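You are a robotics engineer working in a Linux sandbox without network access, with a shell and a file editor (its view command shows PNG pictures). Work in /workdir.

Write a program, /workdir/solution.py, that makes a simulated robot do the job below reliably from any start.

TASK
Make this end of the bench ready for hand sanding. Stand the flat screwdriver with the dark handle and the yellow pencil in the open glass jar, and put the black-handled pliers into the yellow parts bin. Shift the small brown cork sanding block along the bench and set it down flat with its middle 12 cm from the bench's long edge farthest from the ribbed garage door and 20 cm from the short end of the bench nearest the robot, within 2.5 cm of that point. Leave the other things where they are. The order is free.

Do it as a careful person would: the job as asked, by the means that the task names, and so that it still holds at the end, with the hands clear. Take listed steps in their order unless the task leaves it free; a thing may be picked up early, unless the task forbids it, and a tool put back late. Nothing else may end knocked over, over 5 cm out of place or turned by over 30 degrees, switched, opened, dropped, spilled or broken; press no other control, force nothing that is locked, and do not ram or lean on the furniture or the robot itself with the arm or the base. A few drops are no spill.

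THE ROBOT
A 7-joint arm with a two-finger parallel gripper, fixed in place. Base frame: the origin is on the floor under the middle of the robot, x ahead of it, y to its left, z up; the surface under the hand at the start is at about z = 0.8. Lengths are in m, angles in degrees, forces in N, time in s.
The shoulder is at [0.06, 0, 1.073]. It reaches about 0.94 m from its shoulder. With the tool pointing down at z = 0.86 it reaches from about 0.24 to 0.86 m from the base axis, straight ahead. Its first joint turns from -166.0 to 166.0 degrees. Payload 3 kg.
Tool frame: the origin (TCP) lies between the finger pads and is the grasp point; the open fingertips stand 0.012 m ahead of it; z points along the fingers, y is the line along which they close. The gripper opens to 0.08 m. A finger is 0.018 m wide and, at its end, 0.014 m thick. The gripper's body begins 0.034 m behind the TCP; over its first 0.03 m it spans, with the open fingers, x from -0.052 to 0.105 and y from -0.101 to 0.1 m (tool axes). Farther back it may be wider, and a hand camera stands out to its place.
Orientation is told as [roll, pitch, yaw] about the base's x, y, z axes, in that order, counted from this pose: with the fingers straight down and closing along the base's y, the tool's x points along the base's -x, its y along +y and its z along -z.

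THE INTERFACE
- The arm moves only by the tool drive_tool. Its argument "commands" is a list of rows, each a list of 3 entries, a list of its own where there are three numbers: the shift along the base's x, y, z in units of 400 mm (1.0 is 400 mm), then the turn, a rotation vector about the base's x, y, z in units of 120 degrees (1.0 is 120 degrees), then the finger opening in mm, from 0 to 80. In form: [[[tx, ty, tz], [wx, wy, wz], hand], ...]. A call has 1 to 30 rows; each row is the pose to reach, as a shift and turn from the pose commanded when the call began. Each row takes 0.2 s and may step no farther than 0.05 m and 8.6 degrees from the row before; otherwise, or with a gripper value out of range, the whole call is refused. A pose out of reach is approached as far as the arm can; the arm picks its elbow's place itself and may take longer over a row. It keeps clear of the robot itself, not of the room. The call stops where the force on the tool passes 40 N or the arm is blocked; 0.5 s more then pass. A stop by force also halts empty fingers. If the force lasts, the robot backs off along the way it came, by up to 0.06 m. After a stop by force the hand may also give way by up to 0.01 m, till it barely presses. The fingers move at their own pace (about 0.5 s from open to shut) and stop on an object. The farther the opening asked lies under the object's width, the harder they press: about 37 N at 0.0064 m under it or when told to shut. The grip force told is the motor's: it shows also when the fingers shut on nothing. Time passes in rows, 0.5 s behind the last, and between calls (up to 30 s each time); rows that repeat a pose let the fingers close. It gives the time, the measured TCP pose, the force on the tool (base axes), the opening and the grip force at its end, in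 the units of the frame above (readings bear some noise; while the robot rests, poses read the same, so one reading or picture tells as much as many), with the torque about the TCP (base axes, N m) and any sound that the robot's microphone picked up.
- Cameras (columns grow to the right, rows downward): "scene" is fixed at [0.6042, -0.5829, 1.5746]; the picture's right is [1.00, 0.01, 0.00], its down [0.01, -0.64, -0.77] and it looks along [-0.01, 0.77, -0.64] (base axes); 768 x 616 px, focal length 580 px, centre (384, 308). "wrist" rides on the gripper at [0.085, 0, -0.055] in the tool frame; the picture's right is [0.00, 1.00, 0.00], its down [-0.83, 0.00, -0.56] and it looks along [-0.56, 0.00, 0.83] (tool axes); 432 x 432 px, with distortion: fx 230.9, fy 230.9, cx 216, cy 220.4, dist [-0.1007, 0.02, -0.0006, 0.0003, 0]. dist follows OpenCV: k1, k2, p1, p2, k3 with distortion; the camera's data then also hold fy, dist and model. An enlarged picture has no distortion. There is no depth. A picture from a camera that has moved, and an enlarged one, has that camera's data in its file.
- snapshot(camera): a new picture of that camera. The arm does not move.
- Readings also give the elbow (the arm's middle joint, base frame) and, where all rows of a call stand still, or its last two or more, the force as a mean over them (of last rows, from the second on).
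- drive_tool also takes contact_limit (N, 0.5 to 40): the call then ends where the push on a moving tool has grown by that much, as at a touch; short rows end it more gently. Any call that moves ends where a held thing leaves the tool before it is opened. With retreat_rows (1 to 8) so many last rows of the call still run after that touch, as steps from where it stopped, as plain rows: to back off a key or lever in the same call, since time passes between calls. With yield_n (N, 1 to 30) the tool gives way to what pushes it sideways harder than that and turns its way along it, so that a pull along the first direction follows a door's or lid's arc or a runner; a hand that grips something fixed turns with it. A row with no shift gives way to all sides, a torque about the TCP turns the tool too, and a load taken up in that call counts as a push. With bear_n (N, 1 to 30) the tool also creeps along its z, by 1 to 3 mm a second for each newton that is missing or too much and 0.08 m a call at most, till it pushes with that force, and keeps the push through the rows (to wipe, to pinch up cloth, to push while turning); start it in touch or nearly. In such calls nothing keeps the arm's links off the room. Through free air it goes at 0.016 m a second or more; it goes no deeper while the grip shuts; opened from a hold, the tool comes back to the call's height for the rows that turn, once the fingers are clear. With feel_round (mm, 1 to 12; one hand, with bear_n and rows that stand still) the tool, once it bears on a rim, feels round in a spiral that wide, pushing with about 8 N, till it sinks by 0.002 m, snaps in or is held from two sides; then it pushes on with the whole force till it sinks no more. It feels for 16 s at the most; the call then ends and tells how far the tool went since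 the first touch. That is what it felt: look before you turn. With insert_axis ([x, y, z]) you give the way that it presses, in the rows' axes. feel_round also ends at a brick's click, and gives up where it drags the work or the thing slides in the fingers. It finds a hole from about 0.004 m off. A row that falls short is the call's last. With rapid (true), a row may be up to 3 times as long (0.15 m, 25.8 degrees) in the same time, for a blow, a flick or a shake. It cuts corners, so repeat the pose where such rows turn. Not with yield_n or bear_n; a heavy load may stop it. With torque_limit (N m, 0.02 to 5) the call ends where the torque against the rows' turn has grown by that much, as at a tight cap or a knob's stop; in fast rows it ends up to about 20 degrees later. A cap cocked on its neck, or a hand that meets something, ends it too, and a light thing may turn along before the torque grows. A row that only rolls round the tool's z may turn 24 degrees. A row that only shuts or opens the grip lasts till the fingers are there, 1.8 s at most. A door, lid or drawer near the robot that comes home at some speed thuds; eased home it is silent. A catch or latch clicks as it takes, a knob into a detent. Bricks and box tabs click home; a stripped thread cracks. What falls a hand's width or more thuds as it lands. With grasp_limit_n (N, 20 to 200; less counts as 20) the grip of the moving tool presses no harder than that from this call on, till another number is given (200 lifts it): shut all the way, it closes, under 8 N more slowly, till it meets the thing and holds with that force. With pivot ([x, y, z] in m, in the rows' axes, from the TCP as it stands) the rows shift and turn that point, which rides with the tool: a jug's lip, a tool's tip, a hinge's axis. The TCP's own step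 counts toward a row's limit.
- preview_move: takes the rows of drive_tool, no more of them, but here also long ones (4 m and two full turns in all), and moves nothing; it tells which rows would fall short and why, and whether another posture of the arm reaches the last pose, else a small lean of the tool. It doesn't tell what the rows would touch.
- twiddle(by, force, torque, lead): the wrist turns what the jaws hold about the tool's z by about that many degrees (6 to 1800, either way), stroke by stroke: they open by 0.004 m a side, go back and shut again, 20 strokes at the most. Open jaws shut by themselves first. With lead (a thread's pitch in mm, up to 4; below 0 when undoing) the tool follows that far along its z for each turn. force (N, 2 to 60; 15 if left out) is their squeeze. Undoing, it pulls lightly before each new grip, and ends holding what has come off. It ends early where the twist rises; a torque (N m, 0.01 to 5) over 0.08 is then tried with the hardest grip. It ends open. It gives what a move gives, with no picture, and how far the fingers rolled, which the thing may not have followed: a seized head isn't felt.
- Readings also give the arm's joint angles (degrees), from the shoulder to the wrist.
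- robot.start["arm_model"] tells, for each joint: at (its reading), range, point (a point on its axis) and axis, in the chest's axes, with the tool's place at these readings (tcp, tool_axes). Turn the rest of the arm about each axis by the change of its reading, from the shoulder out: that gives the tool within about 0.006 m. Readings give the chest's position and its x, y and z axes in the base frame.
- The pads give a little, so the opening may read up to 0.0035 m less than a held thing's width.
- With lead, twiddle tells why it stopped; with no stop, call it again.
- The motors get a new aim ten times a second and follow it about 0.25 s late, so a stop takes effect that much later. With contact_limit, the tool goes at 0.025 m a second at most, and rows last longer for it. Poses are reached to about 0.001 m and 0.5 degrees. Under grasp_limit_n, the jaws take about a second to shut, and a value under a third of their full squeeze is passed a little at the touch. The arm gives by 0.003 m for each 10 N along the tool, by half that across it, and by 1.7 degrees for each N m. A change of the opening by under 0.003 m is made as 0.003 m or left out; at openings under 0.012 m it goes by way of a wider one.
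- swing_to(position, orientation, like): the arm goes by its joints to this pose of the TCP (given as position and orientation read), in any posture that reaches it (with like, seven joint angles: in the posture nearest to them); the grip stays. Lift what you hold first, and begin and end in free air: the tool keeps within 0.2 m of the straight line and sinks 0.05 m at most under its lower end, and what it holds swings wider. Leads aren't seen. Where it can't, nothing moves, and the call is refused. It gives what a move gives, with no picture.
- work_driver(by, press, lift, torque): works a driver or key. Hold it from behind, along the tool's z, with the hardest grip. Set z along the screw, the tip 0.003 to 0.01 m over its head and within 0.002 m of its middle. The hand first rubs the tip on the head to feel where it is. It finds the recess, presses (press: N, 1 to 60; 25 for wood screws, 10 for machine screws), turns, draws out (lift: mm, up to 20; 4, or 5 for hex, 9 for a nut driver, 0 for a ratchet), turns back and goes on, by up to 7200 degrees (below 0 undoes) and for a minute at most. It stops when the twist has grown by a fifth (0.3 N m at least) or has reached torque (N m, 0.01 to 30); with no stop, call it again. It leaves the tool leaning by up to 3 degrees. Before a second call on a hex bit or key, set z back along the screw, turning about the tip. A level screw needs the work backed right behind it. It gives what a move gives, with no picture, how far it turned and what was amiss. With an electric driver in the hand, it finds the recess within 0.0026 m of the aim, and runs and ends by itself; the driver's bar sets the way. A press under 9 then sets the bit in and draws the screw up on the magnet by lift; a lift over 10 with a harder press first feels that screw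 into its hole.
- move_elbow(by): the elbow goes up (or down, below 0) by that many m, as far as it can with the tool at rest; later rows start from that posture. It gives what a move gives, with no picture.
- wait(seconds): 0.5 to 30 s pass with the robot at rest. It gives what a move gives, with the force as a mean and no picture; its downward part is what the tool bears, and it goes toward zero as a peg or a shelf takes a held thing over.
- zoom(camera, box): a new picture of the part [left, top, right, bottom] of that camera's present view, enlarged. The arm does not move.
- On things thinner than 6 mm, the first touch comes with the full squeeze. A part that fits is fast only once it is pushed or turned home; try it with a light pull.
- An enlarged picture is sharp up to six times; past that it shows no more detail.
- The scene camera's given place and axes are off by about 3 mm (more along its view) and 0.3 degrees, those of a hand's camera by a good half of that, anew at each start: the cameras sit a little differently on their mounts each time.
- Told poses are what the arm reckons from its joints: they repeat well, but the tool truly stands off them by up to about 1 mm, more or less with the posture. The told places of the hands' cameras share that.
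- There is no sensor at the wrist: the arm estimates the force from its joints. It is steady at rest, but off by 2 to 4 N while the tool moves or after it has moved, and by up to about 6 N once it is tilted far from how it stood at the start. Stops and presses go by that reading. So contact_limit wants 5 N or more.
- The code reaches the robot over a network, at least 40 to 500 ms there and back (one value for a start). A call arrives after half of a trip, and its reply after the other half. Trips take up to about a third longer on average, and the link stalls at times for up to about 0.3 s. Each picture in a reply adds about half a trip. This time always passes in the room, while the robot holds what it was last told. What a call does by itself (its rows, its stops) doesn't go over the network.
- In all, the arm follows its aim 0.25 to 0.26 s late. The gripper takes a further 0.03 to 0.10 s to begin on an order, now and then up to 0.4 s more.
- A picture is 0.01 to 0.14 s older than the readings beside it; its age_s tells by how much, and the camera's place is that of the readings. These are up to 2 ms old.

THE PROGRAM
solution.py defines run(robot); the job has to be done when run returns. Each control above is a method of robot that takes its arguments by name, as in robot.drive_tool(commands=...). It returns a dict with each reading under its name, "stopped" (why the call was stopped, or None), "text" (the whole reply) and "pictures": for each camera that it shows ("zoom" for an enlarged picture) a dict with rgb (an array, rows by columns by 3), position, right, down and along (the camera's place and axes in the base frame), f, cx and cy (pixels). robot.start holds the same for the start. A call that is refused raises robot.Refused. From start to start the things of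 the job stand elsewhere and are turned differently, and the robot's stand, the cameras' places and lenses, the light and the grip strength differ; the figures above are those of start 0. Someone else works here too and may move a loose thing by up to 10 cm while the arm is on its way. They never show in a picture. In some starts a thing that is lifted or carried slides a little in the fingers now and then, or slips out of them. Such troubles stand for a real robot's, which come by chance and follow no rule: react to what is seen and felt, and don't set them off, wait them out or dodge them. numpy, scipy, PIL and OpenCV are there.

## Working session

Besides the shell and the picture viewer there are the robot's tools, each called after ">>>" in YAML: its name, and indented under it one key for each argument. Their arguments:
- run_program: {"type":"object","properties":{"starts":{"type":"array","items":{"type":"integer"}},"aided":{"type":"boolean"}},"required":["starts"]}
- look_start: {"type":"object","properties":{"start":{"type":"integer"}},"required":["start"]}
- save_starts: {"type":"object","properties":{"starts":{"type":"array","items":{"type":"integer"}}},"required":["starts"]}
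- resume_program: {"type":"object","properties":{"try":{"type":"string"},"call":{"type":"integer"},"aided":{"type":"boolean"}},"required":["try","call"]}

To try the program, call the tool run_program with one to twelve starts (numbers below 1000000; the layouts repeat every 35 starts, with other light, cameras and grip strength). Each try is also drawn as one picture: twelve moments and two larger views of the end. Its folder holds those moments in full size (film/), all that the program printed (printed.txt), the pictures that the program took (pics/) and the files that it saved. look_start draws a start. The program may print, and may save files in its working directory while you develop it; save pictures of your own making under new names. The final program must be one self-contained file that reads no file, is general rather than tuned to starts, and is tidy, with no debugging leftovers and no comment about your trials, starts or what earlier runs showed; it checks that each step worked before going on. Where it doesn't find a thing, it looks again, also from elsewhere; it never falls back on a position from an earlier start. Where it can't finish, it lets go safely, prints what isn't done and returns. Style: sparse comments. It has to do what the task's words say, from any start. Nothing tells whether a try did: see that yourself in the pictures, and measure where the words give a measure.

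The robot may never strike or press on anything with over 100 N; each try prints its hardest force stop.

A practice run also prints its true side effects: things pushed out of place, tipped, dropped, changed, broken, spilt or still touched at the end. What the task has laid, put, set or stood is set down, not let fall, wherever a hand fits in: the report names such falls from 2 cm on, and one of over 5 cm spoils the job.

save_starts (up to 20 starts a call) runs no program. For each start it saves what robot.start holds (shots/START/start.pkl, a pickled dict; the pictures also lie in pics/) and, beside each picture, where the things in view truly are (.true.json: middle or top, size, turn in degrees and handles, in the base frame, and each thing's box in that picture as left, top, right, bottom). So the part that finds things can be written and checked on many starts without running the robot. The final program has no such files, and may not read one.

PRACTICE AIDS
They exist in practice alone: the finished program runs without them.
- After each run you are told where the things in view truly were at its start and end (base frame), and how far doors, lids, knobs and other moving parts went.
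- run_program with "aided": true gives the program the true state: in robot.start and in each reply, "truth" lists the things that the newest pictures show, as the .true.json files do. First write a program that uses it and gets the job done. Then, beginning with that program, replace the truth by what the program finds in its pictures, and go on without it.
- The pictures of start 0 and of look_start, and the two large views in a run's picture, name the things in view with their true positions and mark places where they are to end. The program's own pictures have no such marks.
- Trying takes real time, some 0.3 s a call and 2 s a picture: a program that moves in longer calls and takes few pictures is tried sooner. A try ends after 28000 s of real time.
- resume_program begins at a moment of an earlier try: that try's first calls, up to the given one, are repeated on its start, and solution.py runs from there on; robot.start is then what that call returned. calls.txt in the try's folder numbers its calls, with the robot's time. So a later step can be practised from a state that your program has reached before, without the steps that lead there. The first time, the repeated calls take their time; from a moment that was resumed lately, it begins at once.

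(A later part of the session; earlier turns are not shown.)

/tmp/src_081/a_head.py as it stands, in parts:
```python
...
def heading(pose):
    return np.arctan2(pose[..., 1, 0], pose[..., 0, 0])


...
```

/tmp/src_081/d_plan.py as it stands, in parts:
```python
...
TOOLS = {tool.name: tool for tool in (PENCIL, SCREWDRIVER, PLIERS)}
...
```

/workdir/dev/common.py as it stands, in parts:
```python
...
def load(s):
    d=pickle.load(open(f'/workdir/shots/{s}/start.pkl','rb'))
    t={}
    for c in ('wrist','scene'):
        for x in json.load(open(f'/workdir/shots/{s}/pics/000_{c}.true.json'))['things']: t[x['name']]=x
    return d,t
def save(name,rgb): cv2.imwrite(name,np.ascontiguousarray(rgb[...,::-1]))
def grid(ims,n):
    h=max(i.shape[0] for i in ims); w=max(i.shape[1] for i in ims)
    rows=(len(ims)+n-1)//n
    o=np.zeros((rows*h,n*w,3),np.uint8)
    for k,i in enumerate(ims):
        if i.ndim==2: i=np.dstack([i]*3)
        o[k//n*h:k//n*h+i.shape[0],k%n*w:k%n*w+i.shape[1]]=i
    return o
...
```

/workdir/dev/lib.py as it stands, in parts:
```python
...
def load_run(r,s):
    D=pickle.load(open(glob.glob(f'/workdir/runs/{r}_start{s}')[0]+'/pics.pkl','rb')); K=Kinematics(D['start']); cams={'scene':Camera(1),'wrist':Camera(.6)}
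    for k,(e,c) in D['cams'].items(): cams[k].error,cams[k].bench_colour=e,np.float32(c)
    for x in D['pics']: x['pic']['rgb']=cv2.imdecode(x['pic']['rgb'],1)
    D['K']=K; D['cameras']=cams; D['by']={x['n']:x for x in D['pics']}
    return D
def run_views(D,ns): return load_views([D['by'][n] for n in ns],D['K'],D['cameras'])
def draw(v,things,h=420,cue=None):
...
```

```bash
cd /workdir && cat src/c_shapes.py src/e_view.py; cat dev/exp_prop.py; cat dev/lib.py
```

```text
# ---------------------------------------------------------------- shapes

def tapered_box(levels, step):
    """Surface points of a solid given as (z, x_low, x_high, y_low, y_high) levels."""
    levels = np.array(levels, float)
    points = []
    for k, (a, b) in enumerate(zip(levels, levels[1:])):
        ts = span(0, 1, step / abs(b[0] - a[0]))
        for t in ts:
            z, x0, x1, y0, y1 = a + t * (b - a)
            x, y = combos(span(x0, x1, step), span(y0, y1, step))
            cap = (k == 0 and t == 0) or (k == len(levels) - 2 and t == 1)
            keep = cap | np.isin(x, (x0, x1)) | np.isin(y, (y0, y1))
            points.append(np.c_[x, y, np.full(len(x), z)][keep])
    return np.vstack(points)


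FINGER = tapered_box([(0.012, -0.009, 0.009, 0, 0.0148), (-0.005, -0.009, 0.009, 0, 0.015),
                      (-0.022, -0.0105, 0.0105, 0.012, 0.0265), (-0.034, -0.0105, 0.0105, 0.012, 0.0265)], 0.0065)
PALM = np.vstack([
    tapered_box([(-0.034, -0.019, 0.019, -0.1, 0.1), (-0.05, -0.023, 0.023, -0.104, 0.104)], 0.009),
    tapered_box([(-0.06, -0.025, 0.025, -0.104, 0.104), (-0.1, -0.032, 0.032, -0.104, 0.104),
                 (-0.16, -0.04, 0.04, -0.1, 0.1)], 0.022)])
FITTINGS = [
    tapered_box([(-0.044, -0.053, -0.03, -0.017, 0.017), (-0.084, -0.053, -0.03, -0.017, 0.017)], 0.01),
    tapered_box([(-0.048, 0.085, 0.1, -0.014, 0.014), (-0.06, 0.073, 0.107, -0.014, 0.014),
                 (-0.09, 0.073, 0.107, -0.014, 0.014)], 0.012),
    np.array([(0.03 + 0.045 * t, y, -0.087 + 0.02 * t) for t in span(0, 1, 0.2) for y in (-0.006, 0.006)]),
    np.vstack([0.048 * circle(14) + z * UP for z in span(-0.1, -0.29, 0.03)])]
HAND_BODY = np.vstack([PALM] + FITTINGS)
PAD_Z = 0.0035
CAMERA = frame(np.array([[0, 1, 0], [-0.829, 0, -0.559], [-0.559, 0, 0.829]]).T, [0.085, 0, -0.055])


def fingers(opening):
    finger = FINGER + [0, opening / 2, 0]
    return [finger, finger * [1, -1, 1]]


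def hand_points(opening):
    return np.vstack(fingers(opening) + [HAND_BODY])


class Tool:
    """A long thing made of tubes, each a list of (x, y, radius) stations; +x is its working end."""

    def __init__(self, name, tubes, axis_height, pitch=0.0):
        self.name = name
        self.tubes = [np.array(t, float) for t in tubes]
        self.resting = shift(z=axis_height) @ turn("y", pitch)
        self.reach = max(t[:, 0].max() for t in self.tubes)
        self.balls = np.vstack([np.c_[[np.interp(span(t[0, 0], t[-1, 0], 0.004), t[:, 0], c) for c in t.T]].T
                                for t in self.tubes])

    def points(self, grow=0.0):
        around = np.roll(circle(8), 1, axis=1)
        return np.vstack([[x, y, 0] + (r + grow) * around for x, y, r in self.balls[::2].tolist() + [self.balls[-1]]])


PENCIL = Tool("pencil", [[(-0.0735, 0, 0.0036), (0.057, 0, 0.0038), (0.0735, 0, 0.0008)]], 0.0037)
SCREWDRIVER = Tool("screwdriver", [[
    (-0.1075, 0, 0.009), (-0.103, 0, 0.0135), (-0.085, 0, 0.0157), (-0.043, 0, 0.0157), (-0.02, 0, 0.0108),
    (-0.006, 0, 0.0125), (0.003, 0, 0.008), (0.005, 0, 0.003), (0.1075, 0, 0.003)]], 0.0125, np.radians(3))
PLIERS = Tool("pliers", [
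    [(-0.0865, 0.0205 * k, 0.0058), (-0.04, 0.0208 * k, 0.0062), (-0.01, 0.0185 * k, 0.0066),
     (0.013, 0.0145 * k, 0.0068), (0.016, 0.0135 * k, 0.004), (0.036, 0.007 * k, 0.005),
     (0.069, 0.0062 * k, 0.0062), (0.0865, 0.0035 * k, 0.0035)] for k in (-1, 1)], 0.0075)
PLIERS_HINGE = 0.045
SPREADS = np.radians(span(0, 28, 4))

# Boxes (x_low, x_high, y_low, y_high, height) in the thing's own frame.
BLOCK_BOXES = [(-BLOCK_LENGTH / 2, BLOCK_LENGTH / 2, -BLOCK_WIDTH / 2, BLOCK_WIDTH / 2, BLOCK_HEIGHT)]
SANDER_BOXES = [(-0.065, 0.122, -0.055, 0.055, 0.05), (-0.02, 0.12, -0.04, 0.04, 0.177),
                (-0.115, 0, -0.022, 0.022, 0.165), (-0.085, 0.138, -0.058, 0.058, 0.026),
                (-0.18, -0.11, -0.012, 0.012, 0.13)]
BIN_BOXES = [(-0.1175, 0.1175, -0.075, -0.068, BIN_HEIGHT), (-0.1175, 0.1175, 0.068, 0.075, BIN_HEIGHT),
             (-0.1175, -0.105, -0.075, 0.075, BIN_HEIGHT), (0.11, 0.1175, -0.075, 0.075, BIN_HEIGHT),
             (-0.1175, 0.1175, -0.075, 0.075, BIN_FLOOR)]


def gaping(rows, spread):
    """Rows (x, y, ...) of the pliers' shape when they lie open by an angle."""
    rows = rows.copy()
    rows[:, 1] += np.sign(rows[:, 1]) * np.tan(spread / 2) * np.abs(rows[:, 0] - PLIERS_HINGE)
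    return rows


class Terrain:
    """Heights of whatever the hand has to stay above."""
    CELL, HALF = 0.002, 1.3

    def __init__(self, level=0.0):
        self.heights = np.full((int(2 * self.HALF / self.CELL),) * 2, BENCH_Z + level, np.float32)

    def cells(self, points):
        index = np.clip(((points[..., :2] + self.HALF) / self.CELL).astype(np.int32), 0, len(self.heights) - 1)
        return index[..., 0], index[..., 1]

    def window(self, pose, radius):
        """The cells round a pose, and their coordinates in its frame."""
        low = np.clip(((pose[:2, 3] - radius + self.HALF) / self.CELL).astype(int), 0, len(self.heights))
        high = np.clip(low + int(2 * radius / self.CELL) + 2, 0, len(self.heights))
        x, y = np.meshgrid(*[(np.arange(a, b) + 0.5) * self.CELL - self.HALF - c
                             for a, b, c in zip(low, high, pose[:2, 3])], indexing="ij")
        c, s = np.cos(heading(pose)), np.sin(heading(pose))
        return self.heights[low[0]:high[0], low[1]:high[1]], c * x + s * y, c * y - s * x

    def add_boxes(self, pose, boxes, side, top):
        cells, x, y = self.window(pose, 1.5 * np.abs(boxes)[:, :4].max() + side)
        for x0, x1, y0, y1, height in boxes:
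            inside = np.hypot(x - np.clip(x, x0, x1), y - np.clip(y, y0, y1)) <= side
            cells[inside] = np.maximum(cells[inside], BENCH_Z + height + (top if height > 0.01 else 0))

    def add_ring(self, pose, inner, outer, height):
        cells, x, y = self.window(pose, outer)
        inside = (np.hypot(x, y) >= inner) & (np.hypot(x, y) <= outer)
        cells[inside] = np.maximum(cells[inside], BENCH_Z + height)

    def add_balls(self, pose, balls, side, top):
        for centre, radius in zip(apply(pose, balls * [1, 1, 0]), balls[:, 2]):
            self.add_ring(shift(*centre), 0, radius + side, centre[2] - BENCH_Z + radius + top)

    def headroom(self, points):
        return points[..., 2] - self.heights[self.cells(points)]

    def clearance(self, points):
        """How far each set of points could sink."""
        return self.headroom(points).min(-1)

    def gap(self, poses, points):
        poses, points = poses.reshape(-1, 4, 4).astype(np.float32), points.astype(np.float32)
        return np.concatenate([self.clearance(apply(poses[k:k + 400], points)) for k in range(0, len(poses), 400)]
                              + [np.zeros(0)])


# ---------------------------------------------------------------- pictures

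def lookup(image, pixels, border=np.nan):
    """Bilinear values at picture coordinates of any shape."""
    count = pixels.size // 2
    padded = np.full((-(-count // 1024) * 1024, 2), -9, np.float32)
    padded[:count] = np.nan_to_num(pixels.reshape(-1, 2) - 0.5, nan=-9)
    values = cv2.remap(image, padded.reshape(-1, 1024, 2), None, cv2.INTER_LINEAR, borderValue=(border,) * 4)
    return values.reshape((-1,) + image.shape[2:])[:count].reshape(pixels.shape[:-1] + image.shape[2:])


def masked_blur(image, sigma):
    seen = np.isfinite(image)
    weight = cv2.GaussianBlur(seen.astype(np.float32), (0, 0), sigma)
    total = cv2.GaussianBlur(np.where(seen, image, 0).astype(np.float32), (0, 0), sigma)
    return np.where(seen, total / np.maximum(weight, 1e-6), np.nan)


def ramp(value, low, high):
    return np.clip((value - low) / (high - low), 0, 1)


class Camera:
    """What is learnt about one camera: how it truly sits on its mount, and how the bench looks in it."""

    def __init__(self, spread):
        self.spread = spread * np.array([0.003, 0.003, 0.004, 0.005, 0.005, 0.005])
        self.error = np.zeros(6)
        self.bench_colour = np.array([0.34, 0.14], np.float32)

    @staticmethod
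    def correction(error):
        return frame(Rotation.from_rotvec(error[3:]).as_matrix(), error[:3])


class View:
    def __init__(self, picture, camera):
        self.camera = camera
        self.told = frame(np.array([picture[k] for k in ("right", "down", "along")]).T, picture["position"])
        self.told[:3, :3] = Rotation.from_matrix(self.told[:3, :3]).as_matrix()
        self.focal, self.centre = picture["f"], np.array([picture["cx"], picture["cy"]])
        self.distortion = picture.get("dist")
        self.rgb = np.asarray(picture["rgb"], np.uint8)
        self.size = np.array(self.rgb.shape[1::-1])
        self.light = np.log(cv2.GaussianBlur(self.rgb.sum(2, np.float32) + 12, (0, 0), 0.5))

    @property
    def pose(self):
        return self.told @ Camera.correction(self.camera.error)

    def project(self, points):
        pose = self.pose.astype(np.float32)
        local = (np.asarray(points, np.float32) - pose[:3, 3]) @ pose[:3, :3]
        xy = local[..., :2] / np.where(local[..., 2:] > 0.005, local[..., 2:], np.nan)
        if self.distortion is not None:
            k1, k2, p1, p2, _ = np.asarray(self.distortion, np.float32)
            x, y = xy[..., 0], xy[..., 1]
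            r2 = np.minimum(x * x + y * y, 4)
            gain = 1 + k1 * r2 + k2 * r2 * r2
            xy = np.stack([x * gain + 2 * p1 * x * y + p2 * (r2 + 2 * x * x),
                           y * gain + 2 * p2 * x * y + p1 * (r2 + 2 * y * y)], -1)
        return xy * np.float32(self.focal) + self.centre.astype(np.float32)

    def covered(self, solids, grow=0):
        """The pixels that convex solids, given by their points, cover."""
        mask = np.zeros(self.light.shape, np.uint8)
        for points in solids:
            pixels = self.project(points)
            pixels = pixels[np.isfinite(pixels).all(1)].clip(-2e4, 2e4)
            if len(pixels) > 2:
                cv2.fillConvexPoly(mask, cv2.convexHull(pixels.astype(np.int32)), 1)
        return cv2.dilate(mask, np.ones((2 * grow + 1,) * 2, np.uint8)) > 0

    def hide(self, solids):
        self.light[self.covered(solids, 3)] = np.nan

    def colour(self, sigma):
        """Yellowness and redness, which change little with the light."""
        r, g, b = np.moveaxis(cv2.GaussianBlur(self.rgb + np.float32(4), (0, 0), sigma), -1, 0)
        return np.stack([np.log((r + g) / (2 * b)), np.log(r / g)], -1)

    def cue(self, name, solids=()):
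        """A picture that is about 1 higher on a material than on the bench, with the solids blanked out."""
        sigma = 0.6 if name in ("dark", "steel", "pencil", "gold") else 1.3
        yellow, red = np.moveaxis(self.colour(sigma) - self.camera.bench_colour, -1, 0)
        image = {
            "dark": lambda: -self.light - 2.2 * np.minimum(yellow, 0.3),
            "steel": lambda: ramp(-yellow, -0.05, 0.15),
            "pencil": lambda: ramp(yellow, 0.04, 0.32) * ramp(red, 0.42, 0.28),
            "gold": lambda: np.minimum(yellow, 0.7) * 2,
            "cork": lambda: (ramp(red, 0.055, 0.11) * ramp(red, 0.26, 0.2) * ramp(yellow - 3 * red, 0.12, 0.0)
                             * ramp(yellow, 0.08, 0.16)),
            "plastic": lambda: ramp(yellow - 1.5 * np.maximum(red, 0), 0.15, 0.4),
            "glass": lambda: ramp(0.35 * yellow - red, 0.02, 0.075) * ramp(yellow, 0.3, 0.15),
            "rust": lambda: ramp(red - 0.5 * yellow, 0.05, 0.14),
            "grey": lambda: ramp(-yellow, 0.03, 0.16),
        }[name]()
        if name == "cork":  # in deep shadow the bench is as brown as cork
            image[masked_blur(self.light, sigma) < np.nanmedian(self.light) - 0.7] = np.nan
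        image[np.isnan(self.light) | self.covered(solids)] = np.nan
        return image

    def sample(self, image, points):
        return lookup(image, self.project(points))

    def sharpness(self, points):
        """Pixels per millimetre, capped where more is of no use."""
        return np.minimum(self.focal / 1000 / np.linalg.norm(points - self.pose[:3, 3], axis=-1), 1.2)

    def overlooks(self, pose):
        """Whether the view is steep enough to tell where a thing lies; the fixed camera's always is."""
        return self.distortion is None or unit(self.pose[:3, 3] - pose[:3, 3])[2] > 0.55

    def sees(self, points):
        return np.isfinite(self.sample(self.light, points))


class Grid:
    """Cells in a level plane; rows run along the frame's y and columns along its x."""

    def __init__(self, pose, xs, ys, cell):
        self.pose, self.cell = pose, cell
        self.xs, self.ys = np.arange(*xs, cell), np.arange(*ys, cell)
        x, y = np.meshgrid(self.xs, self.ys)
        self.points = apply(pose, np.stack([x, y, np.zeros_like(x)], -1)).astype(np.float32)

    def index(self, points):
        local = apply(np.linalg.inv(self.pose), points)
        return (local[..., :2] - [self.xs[0], self.ys[0]]) / self.cell

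    def texture(self, view):
        sigma = 0.4 * self.cell * view.focal / (view.pose[2, 3] - BENCH_Z + 0.2)
        light = masked_blur(view.sample(masked_blur(view.light, sigma), self.points), 0.6)
        return np.clip(light - masked_blur(light, 4), -0.25, 0.25)


def polish(score, pose, moves, steps, rounds):
    """Pattern search; moves turns rows of offsets into transforms of the pose."""
    offsets = np.stack(combos(*[(0, -1, 1) if step else (0,) for step in steps]), 1) * steps
    for size in rounds:
        for _ in range(6):
            poses = moves(pose, offsets * size)
            best = np.argmax(score(poses, size))
            pose = poses[best]
            if best == 0:
                break
    return pose


def slide(pose, offsets):
    """Move a pose over the bench, along and across its own heading."""
    level = shift(*pose[:3, 3]) @ turn("z", heading(pose))
    return level @ shift(offsets[:, 0], offsets[:, 1]) @ turn("z", offsets[:, 2]) @ np.linalg.inv(level) @ pose



_job_run=Job.run
def _run(job):
    pl=job.planner; job.survey(); job.fresh_grips=[n for n in TOOLS]*2
    rng=np.random.default_rng(int(abs(job.goal[0])*1e4+SEED)%10000)
    side=np.sign(apply(np.linalg.inv(pl.bench),job.goal[None])[0,1])
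    for name in rng.permutation(list(TOOLS)):
        name=str(name)
        for _ in range(30):
            kind=rng.choice(['rail','rail','rail','block'])
            p=apply(pl.bench,[(rng.uniform(.64,.76),side*rng.uniform(0,.25),0)])[0] if kind=='rail' else job.things['block'][:3,3]+np.r_[rng.uniform(-.05,.05,2),0]
            if any(np.linalg.norm(p[:2]-f[0])<.14 for f in job.fallen.values()): continue
            places=flat(p[0],p[1],rng.uniform(0,6.3,6))@shift(z=.05)@resting(name)
            places=places[pl.terrain(name).gap(places,body_points(name,.01))>0]
            c,hold,place=pl.carrying(name,places,np.zeros(len(places)))
            if np.isfinite(c): break
        else: continue
        try:
            job.take(name,lambda:(hold,1)); goal=place@job.load.hold
            job.travel(goal); job.descend(goal); job.let_go(OPEN_TO_TAKE[name]); job.fallen[name]=(place[:2,3],job.tours)
            job.eyes.look(place[:3,3]); w=SPY.t[TN[name]]; log('== LANDED',f"{name[:3]}/{kind}/z{w['centre'][2]}t{w['tilt']}")
        except job.setbacks as e:
            print('setup',name,e); job.put_aside(); job.survey()
    job.fresh_grips=[]
    if globals().get('ONLY_LOOK'):
        for _ in range(2): job.survey()
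        return
    _job_run(job)
Job.run=_run
import glob,os
from common import *
for f in sorted(glob.glob('/workdir/src/[a-y]_*.py')): exec(compile(open(f).read(),f,'exec'))
def truth_things(t,bench_=None):
    th={}
    def F(k,dy=0): return flat(*t[k]['centre'][:2],np.radians(t[k]['yaw']+dy))
    if 'pencil' in t: th['pencil']=F('pencil',-90)@PENCIL.resting
    if 'flat screwdriver' in t: th['screwdriver']=F('flat screwdriver')@SCREWDRIVER.resting
    if 'pliers' in t: th['pliers']=F('pliers')@shift(0,0.007)@PLIERS.resting
    if 'sanding block' in t: th['block']=F('sanding block')
    if 'brush jar' in t: th['jar']=F('brush jar')
    if 'parts bin' in t: th['bin']=F('parts bin',-90)
    if 'sheet sander' in t: th['sander']=F('sheet sander')
    elif bench_ is not None:
        c,u,v,a=bench_; th['sander']=flat(*(c+.1095*u+.3247*v),np.radians(a+142))
    return th
def true_bench(t):
    c,u,v,a=bench(t); return flat(*(c+.42*v),np.arctan2(u[1],u[0]))
def survey_dirs(): return sorted(glob.glob('/workdir/runs/00[89]_start*'),key=lambda d:int(d.split('start')[1]))
def load_views(L,K,cams):
    views=[]
    for l in L:
        v=View(l['pic'],cams[l['cam']]); sol=[apply(l['pose'],p) for p in fingers(l['opening'])+[PALM]]
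        if l['cam']=='scene': sol+=K.solids(l['q'])+[apply(l['pose'],p) for p in FITTINGS]
        v.hide(sol); views.append(v)
    return views
def load_survey(d):
    D=pickle.load(open(d+'/survey.pkl','rb')); K=Kinematics(D['start']); cams={'scene':Camera(1),'wrist':Camera(.6)}
    s=int(d.split('start')[1]); t=load(s%35)[1]
    return s,load_views(D['log'],K,cams),t,cams
def load_cal(d):
    s,V,t,cams=load_survey(d); b,cs=pickle.load(open(d+'/cal.pkl','rb'))
    for c,(e,col) in zip(cams.values(),cs): c.error,c.bench_colour=e,np.float32(col)
    return s,V,t,b
def overlay(v,name,pose,size=280,cue=None,draw=True):
    eye=apply(np.linalg.inv(pose),v.pose[None,:3,3])[0]
    P=[v.project(apply(pose,sum(p.edges(eye,1e-5)).reshape(-1,3)/2)) for p in PARTS[name]]
    A=np.vstack(P)
    if not np.isfinite(A).all(): return None
    c=(A.min(0)+A.max(0))/2; h=(A.max(0)-A.min(0)).max()*.62
    if (c<0).any() or (c>v.size).any(): return None
    k=size/2/h; M=np.array([[k,0,size/2-k*(c[0]-.5)],[0,k,size/2-k*(c[1]-.5)]])
    src=(255*np.clip(v.rgb/200,0,1)**.7).astype(np.uint8) if cue is None else np.dstack([np.nan_to_num(v.cue(cue)*255).clip(0,255).astype(np.uint8)]*3)
    im=cv2.warpAffine(src,M,(size,size),flags=cv2.INTER_LINEAR)
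    for p,col in zip(P,[(0,255,255),(255,0,255),(0,255,0)]):
        if draw:
            for x in (p-c)*k+size/2: cv2.circle(im,(int(round(x[0])),int(round(x[1]))),1,col,-1)
    return im
def load_run(r,s):
    D=pickle.load(open(glob.glob(f'/workdir/runs/{r}_start{s}')[0]+'/pics.pkl','rb')); K=Kinematics(D['start']); cams={'scene':Camera(1),'wrist':Camera(.6)}
    for k,(e,c) in D['cams'].items(): cams[k].error,cams[k].bench_colour=e,np.float32(c)
    for x in D['pics']: x['pic']['rgb']=cv2.imdecode(x['pic']['rgb'],1)
    D['K']=K; D['cameras']=cams; D['by']={x['n']:x for x in D['pics']}
    return D
def run_views(D,ns): return load_views([D['by'][n] for n in ns],D['K'],D['cameras'])
def draw(v,things,h=420,cue=None):
    im=(255*np.clip(v.rgb/220,0,1)**.7).astype(np.uint8) if cue is None else np.dstack([np.nan_to_num(v.cue(cue)*200+40).clip(0,255).astype(np.uint8)]*3)
    k=h/im.shape[0]; im=cv2.resize(im,None,fx=k,fy=k,interpolation=cv2.INTER_AREA); m=cv2.resize(np.isnan(v.light).astype(np.uint8),im.shape[1::-1],interpolation=cv2.INTER_NEAREST)
    cv2.drawContours(im,cv2.findContours(m,cv2.RETR_LIST,cv2.CHAIN_APPROX_NONE)[0],-1,(255,0,0),1)
    for n,p in things.items():
        for part in PARTS[n.split()[0]]:
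            P=v.project(sum(part.edges(p[None],v.pose[:3,3],1e-5)).reshape(-1,3)/2)*k
            for x in P[np.isfinite(P).all(1)].clip(-9,5000): cv2.circle(im,(int(x[0]),int(x[1])),0,(0,255,255) if ' ' not in n else (255,0,255),-1)
    return im
def file_pic(path):
    p=json.load(open(path+'.json')); p=dict(p.get('camera',p)) if isinstance(p.get('camera'),dict) else p
    p['rgb']=cv2.imread(path+'.png')[...,::-1]; return p
def first_tours(part=None):
    """(tag, views of the start and first tour, true bench)"""
    jobs=[('s',d) for d in survey_dirs()]+[('r',d) for d in sorted(glob.glob('/workdir/runs/01[1-9]_start*')+glob.glob('/workdir/runs/0[2-9]*_start*')) if os.path.exists(d+'/pics.pkl')]
    for kind,d in (jobs if part is None else jobs[part::2]):
        s=int(d.split('start')[1]); tb=true_bench(load(s%35)[1])
        if kind=='s': V=load_survey(d)[1]
        else:
            D=load_run(d.split('/')[-1][:3],s); P=[x for x in D['pics'] if not x['things']]
            if not P: continue
            cams={'scene':Camera(1),'wrist':Camera(.6)}
            if P[0]['cam']!='scene': P=[dict(P[0],cam='scene',pic=file_pic(d+'/pics/000_scene'))]+P
            V=load_views(P[:10],D['K'],cams)
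        yield d.split('/')[-1].replace('_start',':'),V,tb
```

```bash
cd /workdir && ls runs | grep -E '^08[12]'; cat dev/spy.py; cat dev/common.py; for s in 199 200 201 202 203 204 205; do echo == $s; grep -E "LANDED|setup" runs/082_start$s/log.txt runs/082_start$s/printed.txt | cut -c1-200; done; nproc
```

```text
081_start258
081_start259
081_start260
081_start261
081_start262
081_start263
081_start264
081_start265
081_start266
081_start267
081_start268
081_start269
082_start199
082_start200
082_start201
082_start202
082_start203
082_start204
082_start205
082_start206


import pickle, time, traceback
TN={'pencil':'pencil','screwdriver':'flat screwdriver','pliers':'pliers','block':'sanding block','jar':'brush jar','bin':'parts bin','sander':'sheet sander'}
OUT=[]; SPY=None; PICS=[]; STATES=[]
def packed(p): return dict(p,rgb=cv2.imencode('.png',p['rgb'])[1])
def log(*a): OUT.append(' '.join(str(x) for x in a))
def note(name,pose,*sc):
    w=SPY and SPY.t.get(TN.get(name.split()[0])); e=''
    if w: e='err '+str(((pose[:2,3]-w['centre'][:2])*1000).round())
    log('   see',name,pose[:3,3].round(3),round(float(np.degrees(heading(pose)))),e,np.round(sc,2))
def note_hold(name,a,b):
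    f=lambda h:f"{(np.linalg.inv(h)[:3,3]*1000).round()} {np.degrees(np.arctan2(h[0,2],h[0,0])):.0f}"
    log('   hold',name,f(a),'->',f(b))
def note_text(t): log('  ',t)
class Spy:
    def __init__(s,r): s.r=r; s.start=r.start; s.Refused=r.Refused; s.t={x['name']:x for x in r.start.get('truth',[])}; s.n=0; s.job=None
    def __getattr__(s,k):
        def f(**a):
            o=getattr(s.r,k)(**a); s.n+=1; held=s.job and s.job.load and s.job.load.name
            for x in o.get('truth',[]):
                old=s.t.get(x['name'])
                if old and 'centre' in x and x['name']!=TN.get(held) and np.linalg.norm(np.subtract(old['centre'],x['centre']))>.003: log('   MOVED',x['name'],old['centre'],x['centre'],old.get('yaw'),x.get('yaw'),'tilt',x.get('tilt'))
                s.t[x['name']]=x
            if o.get('pictures') and s.job:
                arm=s.job.arm
                PICS.append(dict(n=s.n,cam=a['camera'],pic=packed(list(o['pictures'].values())[0]),pose=arm.pose,q=arm.joints,opening=arm.opening,truth=dict(s.t),things=dict(s.job.things),held=s.job.load and (s.job.load.name,s.job.load.hold)))
            if k in('snapshot','zoom'): return o
            if 'position' in o:
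                w=s.t.get(TN.get(held)); m=''
                if w:
                    R=Rotation.from_euler('xyz',o['orientation'],degrees=True).as_matrix()@TOOL_DOWN
                    m=f"{held} t{w['tilt']} inhand {(R.T@(np.array(w['centre'])-o['position'])*1000).round(0)}"
                log(s.n,k[:5],o['time'],np.round(o['position'],3).tolist(),'q',np.round(o['joint angles']).astype(int).tolist(),'F',o['wrist_force'][2],'op',o['opening'],m,(o['stopped'] or '')[:90],o.get('sound') or '')
            return o
        return f
def run(robot):
    global SPY
    import faulthandler; faulthandler.enable()
    t0=time.process_time(); SPY=Spy(robot); job=Job(SPY); SPY.job=job
    import builtins
    def p(*a):
        log('PRINT',*a); builtins.print(*a); pl=job.planner
        STATES.append(dict(n=SPY.n,msg=a,things=dict(pl.things),standing=dict(pl.standing),failures=list(pl.failures),margin=pl.margin,load=job.load and dict(vars(job.load)),goal=job.goal))
    globals()['print']=p
    for m in ('take','put_in','lay','confirm','survey','put_aside','drag'):
        def wrap(m=m,f=getattr(job,m)):
            def g(*a): log('==',m,*[x for x in a if isinstance(x,str)],f'cpu {time.process_time()-t0:.0f}'); return f(*a)
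            return g
        setattr(job,m,wrap())
    for m,tag in (('search',''),('track',''),('in_jar',' in jar')):
        def wrap(tag=tag,f=getattr(Finder,m)):
            def g(self,*a):
                r=f(self,*a)
                if r[0] is not None and (tag or len(a)!=4): note(self.name+tag,*r)
                return r
            return g
        setattr(Finder,m,wrap())
    rh,lo=job.recheck_hold,job.lower
    def rh2(v): h=job.load.hold; r=rh(v); note_hold(job.load.name,h,job.load.hold); return r
    def lo2(w,*a,**k):
        r=lo(w,*a,**k)
        if job.load: note_text(f'put {job.load.name}: cost 0 left {r:.3f}')
        return r
    job.recheck_hold,job.lower=rh2,lo2
    ev=job.evidence_inside
    def ev2(n,v): e=ev(n,v); log('   dark share' if n=='pliers' else '   evidence',f'{e:.2f}'); return e
    job.evidence_inside=ev2
    if globals().get('FAKE'):
        rng=np.random.default_rng(int(abs(robot.start['position'][0])*1e4+robot.start['pictures']['scene']['rgb'].sum())%10000); seen=set()
        def fake(n):
            if n in seen or rng.random()<.25: seen.add(n); return
            seen.add(n); pl=job.planner; T=pl.terrain(n); p=job.things[n]
            P=(np.vstack([x.points for x in PARTS[n]]) if n in('bin','jar') else body_points(n))*[1,1,0]
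            for _ in range(200):
                a=rng.uniform(0,6.28); q=shift(*(rng.uniform(.04,.1)*np.array([np.cos(a),np.sin(a),0])))@slide(p,np.array([[0,0,rng.uniform(-.5,.5)*(n!='jar')]]))[0]
                Q=apply(q,P); Q[:,2]=BENCH_Z+.002
                if T.clearance(Q)>0 and pl.from_edge(Q).min()>.01 and pl.clutter.clearance(Q)>0: job.things[n]=q; log('== FAKE',n,((q-p)[:2,3]*1000).round()); return
        take,put_in=job.take,job.put_in
        job.take=lambda n,c:(fake(n),take(n,c))[1]
        job.put_in=lambda:(fake(CONTAINERS[job.load.name]),put_in())[1]
    if globals().get('DROPS'):
        rng=np.random.default_rng(int(abs(robot.start['position'][0])*1e4+robot.start['pictures']['scene']['rgb'].sum())%10000+DROPS); count={}; follow=job.arm.follow; plan={}
        def f2(poses,step=0.035,**o):
            load=job.load
            if load is None or o or step!=0.035: return follow(poses,step,**o)
            if id(load) not in plan: plan[id(load)]=[load,rng.uniform(.04,.2) if count.get(load.name,0)<{'pliers':3,'block':1,'pencil':1,'screwdriver':1}[load.name] else 99]
            pl_=plan[id(load)]; last=job.arm.aim
            for k,p in enumerate(poses):
                pl_[1]-=apart(last,p)[0]; last=p
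                if pl_[1]<0 and p[2,3]>.84:
                    follow(poses[:k+1],step); count[load.name]=count.get(load.name,0)+1; log('== DROP',load.name,job.arm.pose[:3,3].round(2))
                    job.arm.grip=min(.08,job.arm.opening+.008); follow([job.arm.aim]*4); job.arm.grip=0; follow([job.arm.aim]*4)
                    SPY.snapshot(camera='scene'); w=SPY.t[TN[load.name]]; log('== LANDED',f"z{w['centre'][2]}t{w['tilt']}"); return None
            return follow(poses,step)
        job.arm.follow=f2
    if globals().get('HELD'):
        H=pickle.loads(bytes.fromhex(HELD)); job.goal=H['goal']; job.planner.bench=H['bench']; job.things.update(H['things']); job.planner.standing.update(H['standing']); job.done|=set(H['standing']); job.tours=1
        for k,(e,c) in H['cams'].items(): job.eyes.cameras[k].error,job.eyes.cameras[k].bench_colour=e,c
        job.arm.grip=0; job.load=Load('pliers',H['load']['origin'],H['load']['origin']@H['load']['taken'],H['load']['width'])
        job.recheck_hold(job.eyes.look(job.arm.pose[:3,3]-.1*UP,.2)); job.put_aside()
    try: job.run()
    except Exception: log(traceback.format_exc()); raise
    finally:
        log('goal',job.goal,'cpu',round(time.process_time()-t0),'MB',__import__('resource').getrusage(0).ru_maxrss//1024)
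        open('log.txt','w').write('\n'.join(OUT))
        pickle.dump(dict(pics=PICS,states=STATES,goal=job.goal,bench=job.planner.bench,cams={k:(c.error,c.bench_colour) for k,c in job.eyes.cameras.items()},start={k:v for k,v in robot.start.items() if k!='pictures'}),open('pics.pkl','wb'))
_ds=door_side
def door_side(views,bench):
    ribs={}
    for side in (-1,1):
        grid = Grid(bench, (-0.3, 1.5), sorted((0.46 * side, 1.2 * side)), 0.005); counts=[]
        for view in views:
            slope = np.gradient(masked_blur(view.sample(view.light, grid.points), 1), axis=0)
            line = np.nansum(np.clip(slope / 0.03, -1, 1), 1) / np.maximum(np.isfinite(slope).sum(1), 80)
            counts.append(ndimage.label(line > 0.5)[1] + ndimage.label(line < -0.5)[1])
        ribs[side]=counts
    r=_ds(views,bench); log('   door',ribs,r); return r
import pickle, json, numpy as np, cv2
def load(s):
    d=pickle.load(open(f'/workdir/shots/{s}/start.pkl','rb'))
    t={}
    for c in ('wrist','scene'):
        for x in json.load(open(f'/workdir/shots/{s}/pics/000_{c}.true.json'))['things']: t[x['name']]=x
    return d,t
def save(name,rgb): cv2.imwrite(name,np.ascontiguousarray(rgb[...,::-1]))
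def grid(ims,n):
    h=max(i.shape[0] for i in ims); w=max(i.shape[1] for i in ims)
    rows=(len(ims)+n-1)//n
    o=np.zeros((rows*h,n*w,3),np.uint8)
    for k,i in enumerate(ims):
        if i.ndim==2: i=np.dstack([i]*3)
        o[k//n*h:k//n*h+i.shape[0],k%n*w:k%n*w+i.shape[1]]=i
    return o
def bench(t):
    """true corner (near short end / edge far from door), u along the bench away from the end, v toward the door"""
    a=np.radians(t['flat screwdriver']['yaw']-327); a=np.round(a/np.radians(15))*np.radians(15)
    u=-np.array([np.cos(a),np.sin(a)]); v=np.array([-np.sin(a),np.cos(a)])
    c=np.array(t['pencil']['centre'][:2])-0.3887*u-0.2887*v
    return c,u,v,np.degrees(a)
from scipy.spatial.transform import Rotation as Rot
R0=np.diag([-1.,1,-1])
def pose(r): return np.array(r['position']), Rot.from_euler('xyz',r['orientation'],degrees=True).as_matrix()@R0
def proj(pic,P):
    d=np.asarray(P)-pic['position']; z=d@pic['along']; x=(d@pic['right'])/z; y=(d@pic['down'])/z
    if 'dist' in pic:
        k1,k2,p1,p2,k3=pic['dist']; r2=x*x+y*y; g=1+k1*r2+k2*r2*r2
        x,y=x*g+2*p1*x*y+p2*(r2+2*x*x), y*g+p1*(r2+2*y*y)+2*p2*x*y
    return np.stack([pic['cx']+pic['f']*x, pic['cy']+pic['f']*y],-1)
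def plane(pic,o,ea,eb,ra,rb,res,step=0.01,gain=1.0):
    A=np.arange(ra[0],ra[1],res); B=np.arange(rb[0],rb[1],res)
    P=o+A[None,:,None]*ea+B[:,None,None]*eb
    uv=(proj(pic,P)-.5).astype(np.float32)
    im=cv2.remap(pic['rgb'],uv[...,0],uv[...,1],cv2.INTER_LINEAR)
    im=(255*np.clip(im/255*gain,0,1)**0.7).astype(np.uint8)
    if step:
        ov=im.copy()
        for a in np.arange(np.ceil(ra[0]/step)*step,ra[1],step):
            x=int(round((a-ra[0])/res)); cv2.line(ov,(x,0),(x,len(B)),(0,255,255) if abs(a)<1e-6 else (0,160,255),1); cv2.putText(im,f'{a*1000:.0f}',(x,10),0,.33,(255,255,255))
        for b in np.arange(np.ceil(rb[0]/step)*step,rb[1],step):
            y=int(round((b-rb[0])/res)); cv2.line(ov,(0,y),(len(A),y),(0,255,255) if abs(b)<1e-6 else (0,160,255),1); cv2.putText(im,f'{b*1000:.0f}',(0,y),0,.33,(255,255,255))
        im=cv2.addWeighted(im,.7,ov,.3,0)
    return im
== 199
runs/082_start199/log.txt:== LANDED pli/rail/z0.834t2
runs/082_start199/log.txt:== LANDED pen/rail/z0.83t90
runs/082_start199/log.txt:== LANDED scr/block/z0.847t19
== 200
runs/082_start200/log.txt:== LANDED pli/rail/z0.834t1
runs/082_start200/log.txt:== LANDED scr/rail/z0.839t3
runs/082_start200/log.txt:== LANDED pen/block/z0.834t90
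== 201
runs/082_start201/log.txt:== LANDED pli/rail/z0.834t1
== 202
runs/082_start202/log.txt:== LANDED pen/block/z0.004t90
runs/082_start202/log.txt:== LANDED scr/rail/z0.826t7
== 203
runs/082_start203/log.txt:== LANDED scr/block/z0.843t5
runs/082_start203/log.txt:== LANDED pli/rail/z0.834t1
runs/082_start203/log.txt:== LANDED pen/rail/z0.829t90
== 204
runs/082_start204/log.txt:== LANDED pli/block/z0.838t1
== 205
runs/082_start205/log.txt:== LANDED scr/rail/z0.839t90
runs/082_start205/log.txt:== LANDED pen/block/z0.004t90
runs/082_start205/log.txt:== LANDED pli/rail/z0.834t1
2
```

```bash
cd /workdir && cat src/f_bench.py; cat runs/081_start269/printed.txt; ls runs/081_start269
```

```text
# ---------------------------------------------------------------- the bench

def bench_edges(step):
    """Points on the end and the two long edges, with inward normals.

    The bench frame stands in the middle of the short end, with x running up the bench."""
    across, along = span(-0.41, 0.41, step), span(0.01, 0.8, step)
    points = [(0, y, 0) for y in across] + [(x, k * BENCH_WIDTH / 2, 0) for k in (-1, 1) for x in along]
    normals = [(1, 0, 0)] * len(across) + [(0, -k, 0) for k in (-1, 1) for _ in along]
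    return np.array(points), np.array(normals, float)


def chipboard(view, grid):
    """From 1 where a view shows something bright, warm and flecked every way like the bench top, to -1."""
    slopes = np.array(np.gradient(masked_blur(view.light, 1)))
    dy, dx = slopes * np.minimum(1, 0.05 / (np.hypot(*slopes) + 1e-6))
    xx, yy, xy = (masked_blur(product, 4) for product in (dx * dx, dy * dy, dx * dy))
    flecks = np.maximum(0, (xx + yy) / 2 - np.hypot((xx - yy) / 2, xy))
    bright = np.exp(masked_blur(view.light, 1.5)) * ramp(view.colour(2)[..., 0], 0.1, 0.2)
    image = np.log(1e-3 + bright * flecks ** 0.25)
    image = 2 * ramp(image - np.nanpercentile(image, 93), -0.9, -0.45) - 1
    return view.sample(image.astype(np.float32), grid.points)


def find_bench(views):
    """The end of the bench next to the robot: chipboard inside three edges and none outside them."""
    grid = Grid(flat(0, 0), (-1.8, 1.8), (-1.8, 1.8), 0.01)
    layers = np.array([chipboard(view, grid) for view in views])
    wood = (np.nansum(layers, 0) / np.maximum(np.isfinite(layers).sum(0), 1)).astype(np.float32)
    middle, half = (len(grid.xs) / 2,) * 2, int(round(BENCH_WIDTH / 2 / grid.cell))
    x, y = np.meshgrid(grid.xs, grid.ys)
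    outside = np.hypot(np.maximum(x, 0), np.maximum(np.abs(y) - BENCH_WIDTH / 2, 0))
    allowed = (outside > 0.05) & (outside < 0.7) & (x > -1.1)
    best = (-np.inf, None)
    for degrees in np.arange(0, 360, 1.5):
        turned = cv2.warpAffine(wood, cv2.getRotationMatrix2D(middle, degrees, 1), wood.shape)

        def mean(x0, x1, y0, y1):
            box = cv2.blur(turned, (x1 - x0, y1 - y0), anchor=(0, 0), borderType=cv2.BORDER_CONSTANT)
            return np.roll(box, (-y0, -x0), (0, 1))

        def beside(length, width):
            return sum(mean(0, length, *sorted((k * half, k * (half + width)))) for k in (-1, 1))

        edges = 1.5 * (mean(0, 8, -half, half) - mean(-8, 0, -half, half)) + beside(90, -8) - beside(90, 8)
        score = edges + 4 * mean(0, 140, -half, half) - 3 * mean(-30, 0, -half, half) - 2 * beside(130, 50)
        at = np.unravel_index(np.argmax(np.where(allowed, score, -np.inf)), score.shape)
        if score[at] > best[0]:
            best = (score[at], flat(0, 0, np.radians(degrees)) @ shift(x[at], y[at]))
    return best[1]


def fit_bench(views, bench):
    """Refine the bench frame on the step in brightness at its edges."""
    points, normals = bench_edges(0.008)

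    def score(poses, size):
        at, inward = apply(poses, points), normals @ np.swapaxes(poses[:, :3, :3], 1, 2)
        total = np.zeros(len(poses))
        for view in views:
            side_hidden = ((view.pose[:3, 3] - apply(bench, points)) * (normals @ bench[:3, :3].T)).sum(-1) > -0.02
            reach = 0.0015 + 0.001 * size
            step = view.sample(view.light, at + reach * inward) - view.sample(view.light, at - reach * inward)
            total += (np.nan_to_num(step).clip(-0.2, 0.6) * view.sharpness(at) * (0.3 + side_hidden)).sum(1)
        return total

    return polish(score, bench, slide, (0.001, 0.001, 0.002), (12, 6, 3, 1.5, 0.7))


def door_side(views, bench):
    """The side of the bench, as a sign of y, beyond which the most ribs run along it."""
    ribs = {}
    for side in (-1, 1):
        grid = Grid(bench, (-0.3, 1.5), sorted((0.46 * side, 1.2 * side)), 0.005)
        counts = [0]
        for view in views:
            slope = np.gradient(masked_blur(view.sample(view.light, grid.points), 1), axis=0)
            seen = np.isfinite(slope).sum(1)
            line = np.nansum(np.clip(slope / 0.03, -1, 1), 1) / np.maximum(seen, 80)
            counts.append(ndimage.label(line > 0.5)[1] + ndimage.label(line < -0.5)[1])
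        ribs[side] = sum(sorted(counts)[-3:])
    if abs(ribs[1] - ribs[-1]) < 10:
        return None
    return max(ribs, key=ribs.get)


def stereo_pairs(views):
    return [(i, j) for j in range(len(views)) for i in range(j)
            if np.linalg.norm(views[i].pose[:3, 3] - views[j].pose[:3, 3]) > 0.08]


def calibrate(views, bench):
    """Find how each camera sits on its mount, so that all views agree on the grain of the bench."""
    grid = Grid(bench, (0, 0.8), (-BENCH_WIDTH / 2, BENCH_WIDTH / 2), 0.002)
    textures = [grid.texture(view) for view in views]
    cameras = list({id(view.camera): view.camera for view in views}.values())
    size, slack = 24, 9
    matches = []
    for i, j in stereo_pairs(views):
        for r, c in zip(*combos(*[np.arange(slack, n - size - slack, size) for n in textures[0].shape])):
            patch = textures[i][r:r + size, c:c + size]
            area = textures[j][r - slack:r + size + slack, c - slack:c + size + slack]
            if not np.isfinite(patch.sum() + area.sum()):
                continue
            fit = cv2.matchTemplate(area, patch, cv2.TM_CCOEFF_NORMED)
            _, peak, _, (x, y) = cv2.minMaxLoc(fit)
            if peak > 0.65 and 0 < min(x, y) and max(x, y) < 2 * slack:
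                fine = [(a - b) / (2 * (a + b - 2 * peak) - 1e-9)
                        for a, _, b in (fit[y, x - 1:x + 2], fit[y - 1:y + 2, x])]
                point = grid.points[r + size // 2, c + size // 2]
                offset = bench[:3, :2] @ (np.array([x, y]) + fine - slack) * grid.cell
                matches.append(((i, j), (point, point + offset)))
    if len(matches) < 30:
        return
    index, points = (np.array(column) for column in zip(*matches))
    poses = np.array([view.pose for view in views])[index]
    rays = np.einsum("...ji,...j->...i", poses[..., :3, :3], points - poses[..., :3, 3])
    told = np.array([view.told for view in views])
    owner = [cameras.index(view.camera) for view in views]
    spread = np.array([camera.spread for camera in cameras])

    def misfit(errors):
        fixes = np.array([Camera.correction(e) for e in errors.reshape(-1, 6) * spread])
        eyes = (told @ fixes[owner])[index]
        ways = np.einsum("...ij,...j->...i", eyes[..., :3, :3], rays)
        hits = eyes[..., :2, 3] + ways[..., :2] * ((BENCH_Z - eyes[..., 2, 3]) / ways[..., 2])[..., None]
        return np.r_[(hits[:, 0] - hits[:, 1]).ravel() / 0.001, errors]

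    errors = np.zeros(spread.size)
    for scale in (5, 1):
        errors = optimize.least_squares(misfit, errors, loss="cauchy", f_scale=scale, max_nfev=40).x
    if np.abs(errors).max() < 6:
        for camera, error in zip(cameras, errors.reshape(-1, 6) * spread):
            camera.error = error


def bare_bench(views, grid):
    """Cells where two views show the same grain, so that nothing can lie there."""
    textures = [grid.texture(view) for view in views]
    best = np.zeros(textures[0].shape)
    for i, j in stereo_pairs(views):
        both = 0 * textures[i] * textures[j]
        aa, bb, ab = (masked_blur(both + textures[m] * textures[n], 4) for m, n in ((i, i), (j, j), (i, j)))
        best = np.fmax(best, ab / np.sqrt(aa * bb + 4e-7))
    return best > 0.65


def learn_colours(views, grid, bare):
    for camera in {view.camera for view in views}:
        colours = np.vstack([view.sample(view.colour(1.3), grid.points[bare])[view.sees(grid.points[bare])]
                             for view in views if view.camera is camera])
        if len(colours) > 500:
            camera.bench_colour = np.median(colours, 0)
screwdriver: the screwdriver slipped out of the fingers
screwdriver: cannot see the screwdriver in the jar
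screwdriver: could not get the fingers round the screwdriver
screwdriver: cannot see the screwdriver in the jar
screwdriver: could not get the fingers round the screwdriver
screwdriver: cannot see the screwdriver in the jar
screwdriver: could not get the fingers round the screwdriver
screwdriver: cannot see the screwdriver in the jar
screwdriver: cannot see the screwdriver in the jar
Not done: the screwdriver.
calls.txt
film
film.png
pics
printed.txt
solution.py
```

```bash
cd /workdir/dev && cat > prop0.py <<'E'
from lib import *
import sys
ims=[]
for s in (199,200,201,202,203,204,205):
    D=load_run('082',s); P=D['pics']; last=P[-8:]
    t=P[-1]['truth']
    print(s,[ (x['n'],x['cam']) for x in P[-16:]][:2], {k:(t[k]['centre'],t[k].get('yaw'),t[k].get('tilt')) for k in ('pencil','flat screwdriver','pliers') if k in t})
    print('   found',{k:(v[:3,3].round(3).tolist(),round(np.degrees(heading(v)))) for k,v in P[-1]['things'].items() if k in TOOLS})
    V=run_views(D,[x['n'] for x in last])
    if s in (199,200,203):
        ims+= [draw(v,{k:p for k,p in P[-1]['things'].items() if k in TOOLS},400) for v in V[2:6]]
save('/workdir/v.png',grid(ims,4))
E
python prop0.py; python - <<'E'
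import pickle
D=pickle.load(open('/workdir/runs/082_start199/pics.pkl','rb'))
for k,v in D['pics'][-1]['truth'].items(): print(k,v)
E
```

```text
199 [(90, 'wrist'), (91, 'scene')] {'pencil': ([0.43, 0.477, 0.83], 119.0, 90), 'flat screwdriver': ([0.394, 0.214, 0.847], 169.0, 19), 'pliers': ([0.326, 0.353, 0.834], 82.0, 2)}
   found {'pliers': ([0.283, 0.373, 0.808], 80)}
200 [(86, 'wrist'), (87, 'scene')] {'pencil': ([0.154, 0.569, 0.834], 16.0, 90), 'flat screwdriver': ([0.153, 0.751, 0.839], -125.0, 3), 'pliers': ([0.023, 0.663, 0.834], 119.0, 1)}
   found {'screwdriver': ([0.125, 0.727, 0.812], -125)}
201 [(39, 'wrist'), (40, 'scene')] {'pencil': ([0.289, 0.609, 0.804], -77.0, 90), 'flat screwdriver': ([0.164, 0.569, 0.813], -123.0, 3), 'pliers': ([0.215, 0.864, 0.834], -121.0, 1)}
   found {'screwdriver': ([0.163, 0.569, 0.812], -123), 'pencil': ([0.289, 0.608, 0.804], -167)}
202 [(67, 'wrist'), (68, 'scene')] {'pencil': ([0.023, 0.63, 0.004], 175.0, 90), 'flat screwdriver': ([0.319, 0.868, 0.826], 37.0, 7), 'pliers': ([0.17, 0.293, 0.808], 23.0, 1)}
   found {'pliers': ([0.165, 0.301, 0.808], 23)}
203 [(89, 'wrist'), (90, 'scene')] {'pencil': ([0.079, 0.869, 0.829], -3.0, 90), 'flat screwdriver': ([0.061, 0.358, 0.843], -57.0, 5), 'pliers': ([-0.068, 0.752, 0.834], 96.0, 1)}
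   found {}
204 [(49, 'wrist'), (50, 'scene')] {'pencil': ([0.635, 0.368, 0.804], -122.0, 90), 'flat screwdriver': ([0.518, 0.428, 0.813], -168.0, 3), 'pliers': ([0.624, 0.653, 0.838], 47.0, 1)}
   found {'screwdriver': ([0.518, 0.429, 0.812], -169), 'pencil': ([0.635, 0.369, 0.804], 148)}
205 [(102, 'wrist'), (103, 'scene')] {'pencil': ([0.566, 0.801, 0.004], 12.0, 90), 'flat screwdriver': ([0.937, 0.256, 0.839], 23.0, 90), 'pliers': ([0.935, -0.01, 0.834], -7.0, 1)}
   found {}
flat screwdriver {'name': 'flat screwdriver', 'centre': [0.394, 0.214, 0.847], 'size': [0.215, 0.032, 0.032], 'yaw': 169.0, 'tilt': 19, 'foot_top_z': [0.796, 0.898]}
brush jar {'name': 'brush jar', 'centre': [0.585, 0.444, 0.879], 'size': [0.096, 0.096, 0.158], 'yaw': -124.0, 'tilt': 0, 'foot_top_z': [0.8, 0.958]}
pencil {'name': 'pencil', 'centre': [0.43, 0.477, 0.83], 'size': [0.008, 0.007, 0.147], 'yaw': 119.0, 'tilt': 90, 'foot_top_z': [0.826, 0.834]}
pliers {'name': 'pliers', 'centre': [0.326, 0.353, 0.834], 'size': [0.173, 0.04, 0.016], 'yaw': 82.0, 'tilt': 2, 'foot_top_z': [0.823, 0.845], 'handles': [[0.313, 0.314, 0.836]]}
parts bin {'name': 'parts bin', 'centre': [0.831, 0.39, 0.862], 'size': [0.15, 0.235, 0.125], 'yaw': 143.0, 'tilt': 0, 'foot_top_z': [0.8, 0.925], 'handles': [[0.9, 0.481, 0.865]]}
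sanding block {'name': 'sanding block', 'centre': [0.359, 0.241, 0.815], 'size': [0.11, 0.062, 0.03], 'yaw': -45.0, 'tilt': 0, 'foot_top_z': [0.8, 0.83]}
bench top {'name': 'bench top', 'top': [0.057, 0.891, 0.8], 'size': [2.4, 0.8], 'yaw': -45.0}
long mitred rail {'name': 'long mitred rail', 'centre': [0.352, 0.445, 0.819], 'size': [0.582, 0.072, 0.013], 'yaw': 43.0, 'tilt': 0, 'foot_top_z': [0.813, 0.826]}
claw hammer {'name': 'claw hammer', 'centre': [0.719, 0.701, 0.813], 'size': [0.326, 0.132, 0.028], 'yaw': -45.0, 'tilt': 1, 'foot_top_z': [0.798, 0.828]}
front paper clamp {'name': 'front paper clamp', 'centre': [0.736, 0.156, 0.819], 'handles': [[0.7, 0.117, 0.823]], 'moves': 'turns', 'axis': [-0.99, -0.12, 0.0], 'pivot': [0.759, 0.168, 0.818], 'now': -0.0, 'shut_open': [0.0, 70.0]}
sheet sander switch {'name': 'sheet sander switch', 'centre': [0.773, 0.048, 0.969], 'handles': [[0.773, 0.048, 0.972]], 'moves': 'slides', 'axis': [-0.12, 0.99, 0.0], 'now': 0.0, 'shut_open': [0.0, 0.01]}
sheet sander {'name': 'sheet sander', 'centre': [0.774, 0.039, 0.883], 'size': [0.275, 0.112, 0.166], 'yaw': 97.0, 'tilt': 0, 'foot_top_z': [0.8, 0.966]}
rear paper clamp {'name': 'rear paper clamp', 'centre': [0.758, -0.023, 0.819], 'handles': [[0.714, 0.006, 0.823]], 'moves': 'turns', 'axis': [0.99, 0.12, 0.0], 'pivot': [0.783, -0.029, 0.818], 'now': -0.0, 'shut_open': [0.0, 70.0]}
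picture frame {'name': 'picture frame', 'centre': [0.227, 0.588, 0.806], 'size': [0.476, 0.6, 0.013], 'yaw': -45.0, 'tilt': 0, 'foot_top_z': [0.8, 0.813]}
```

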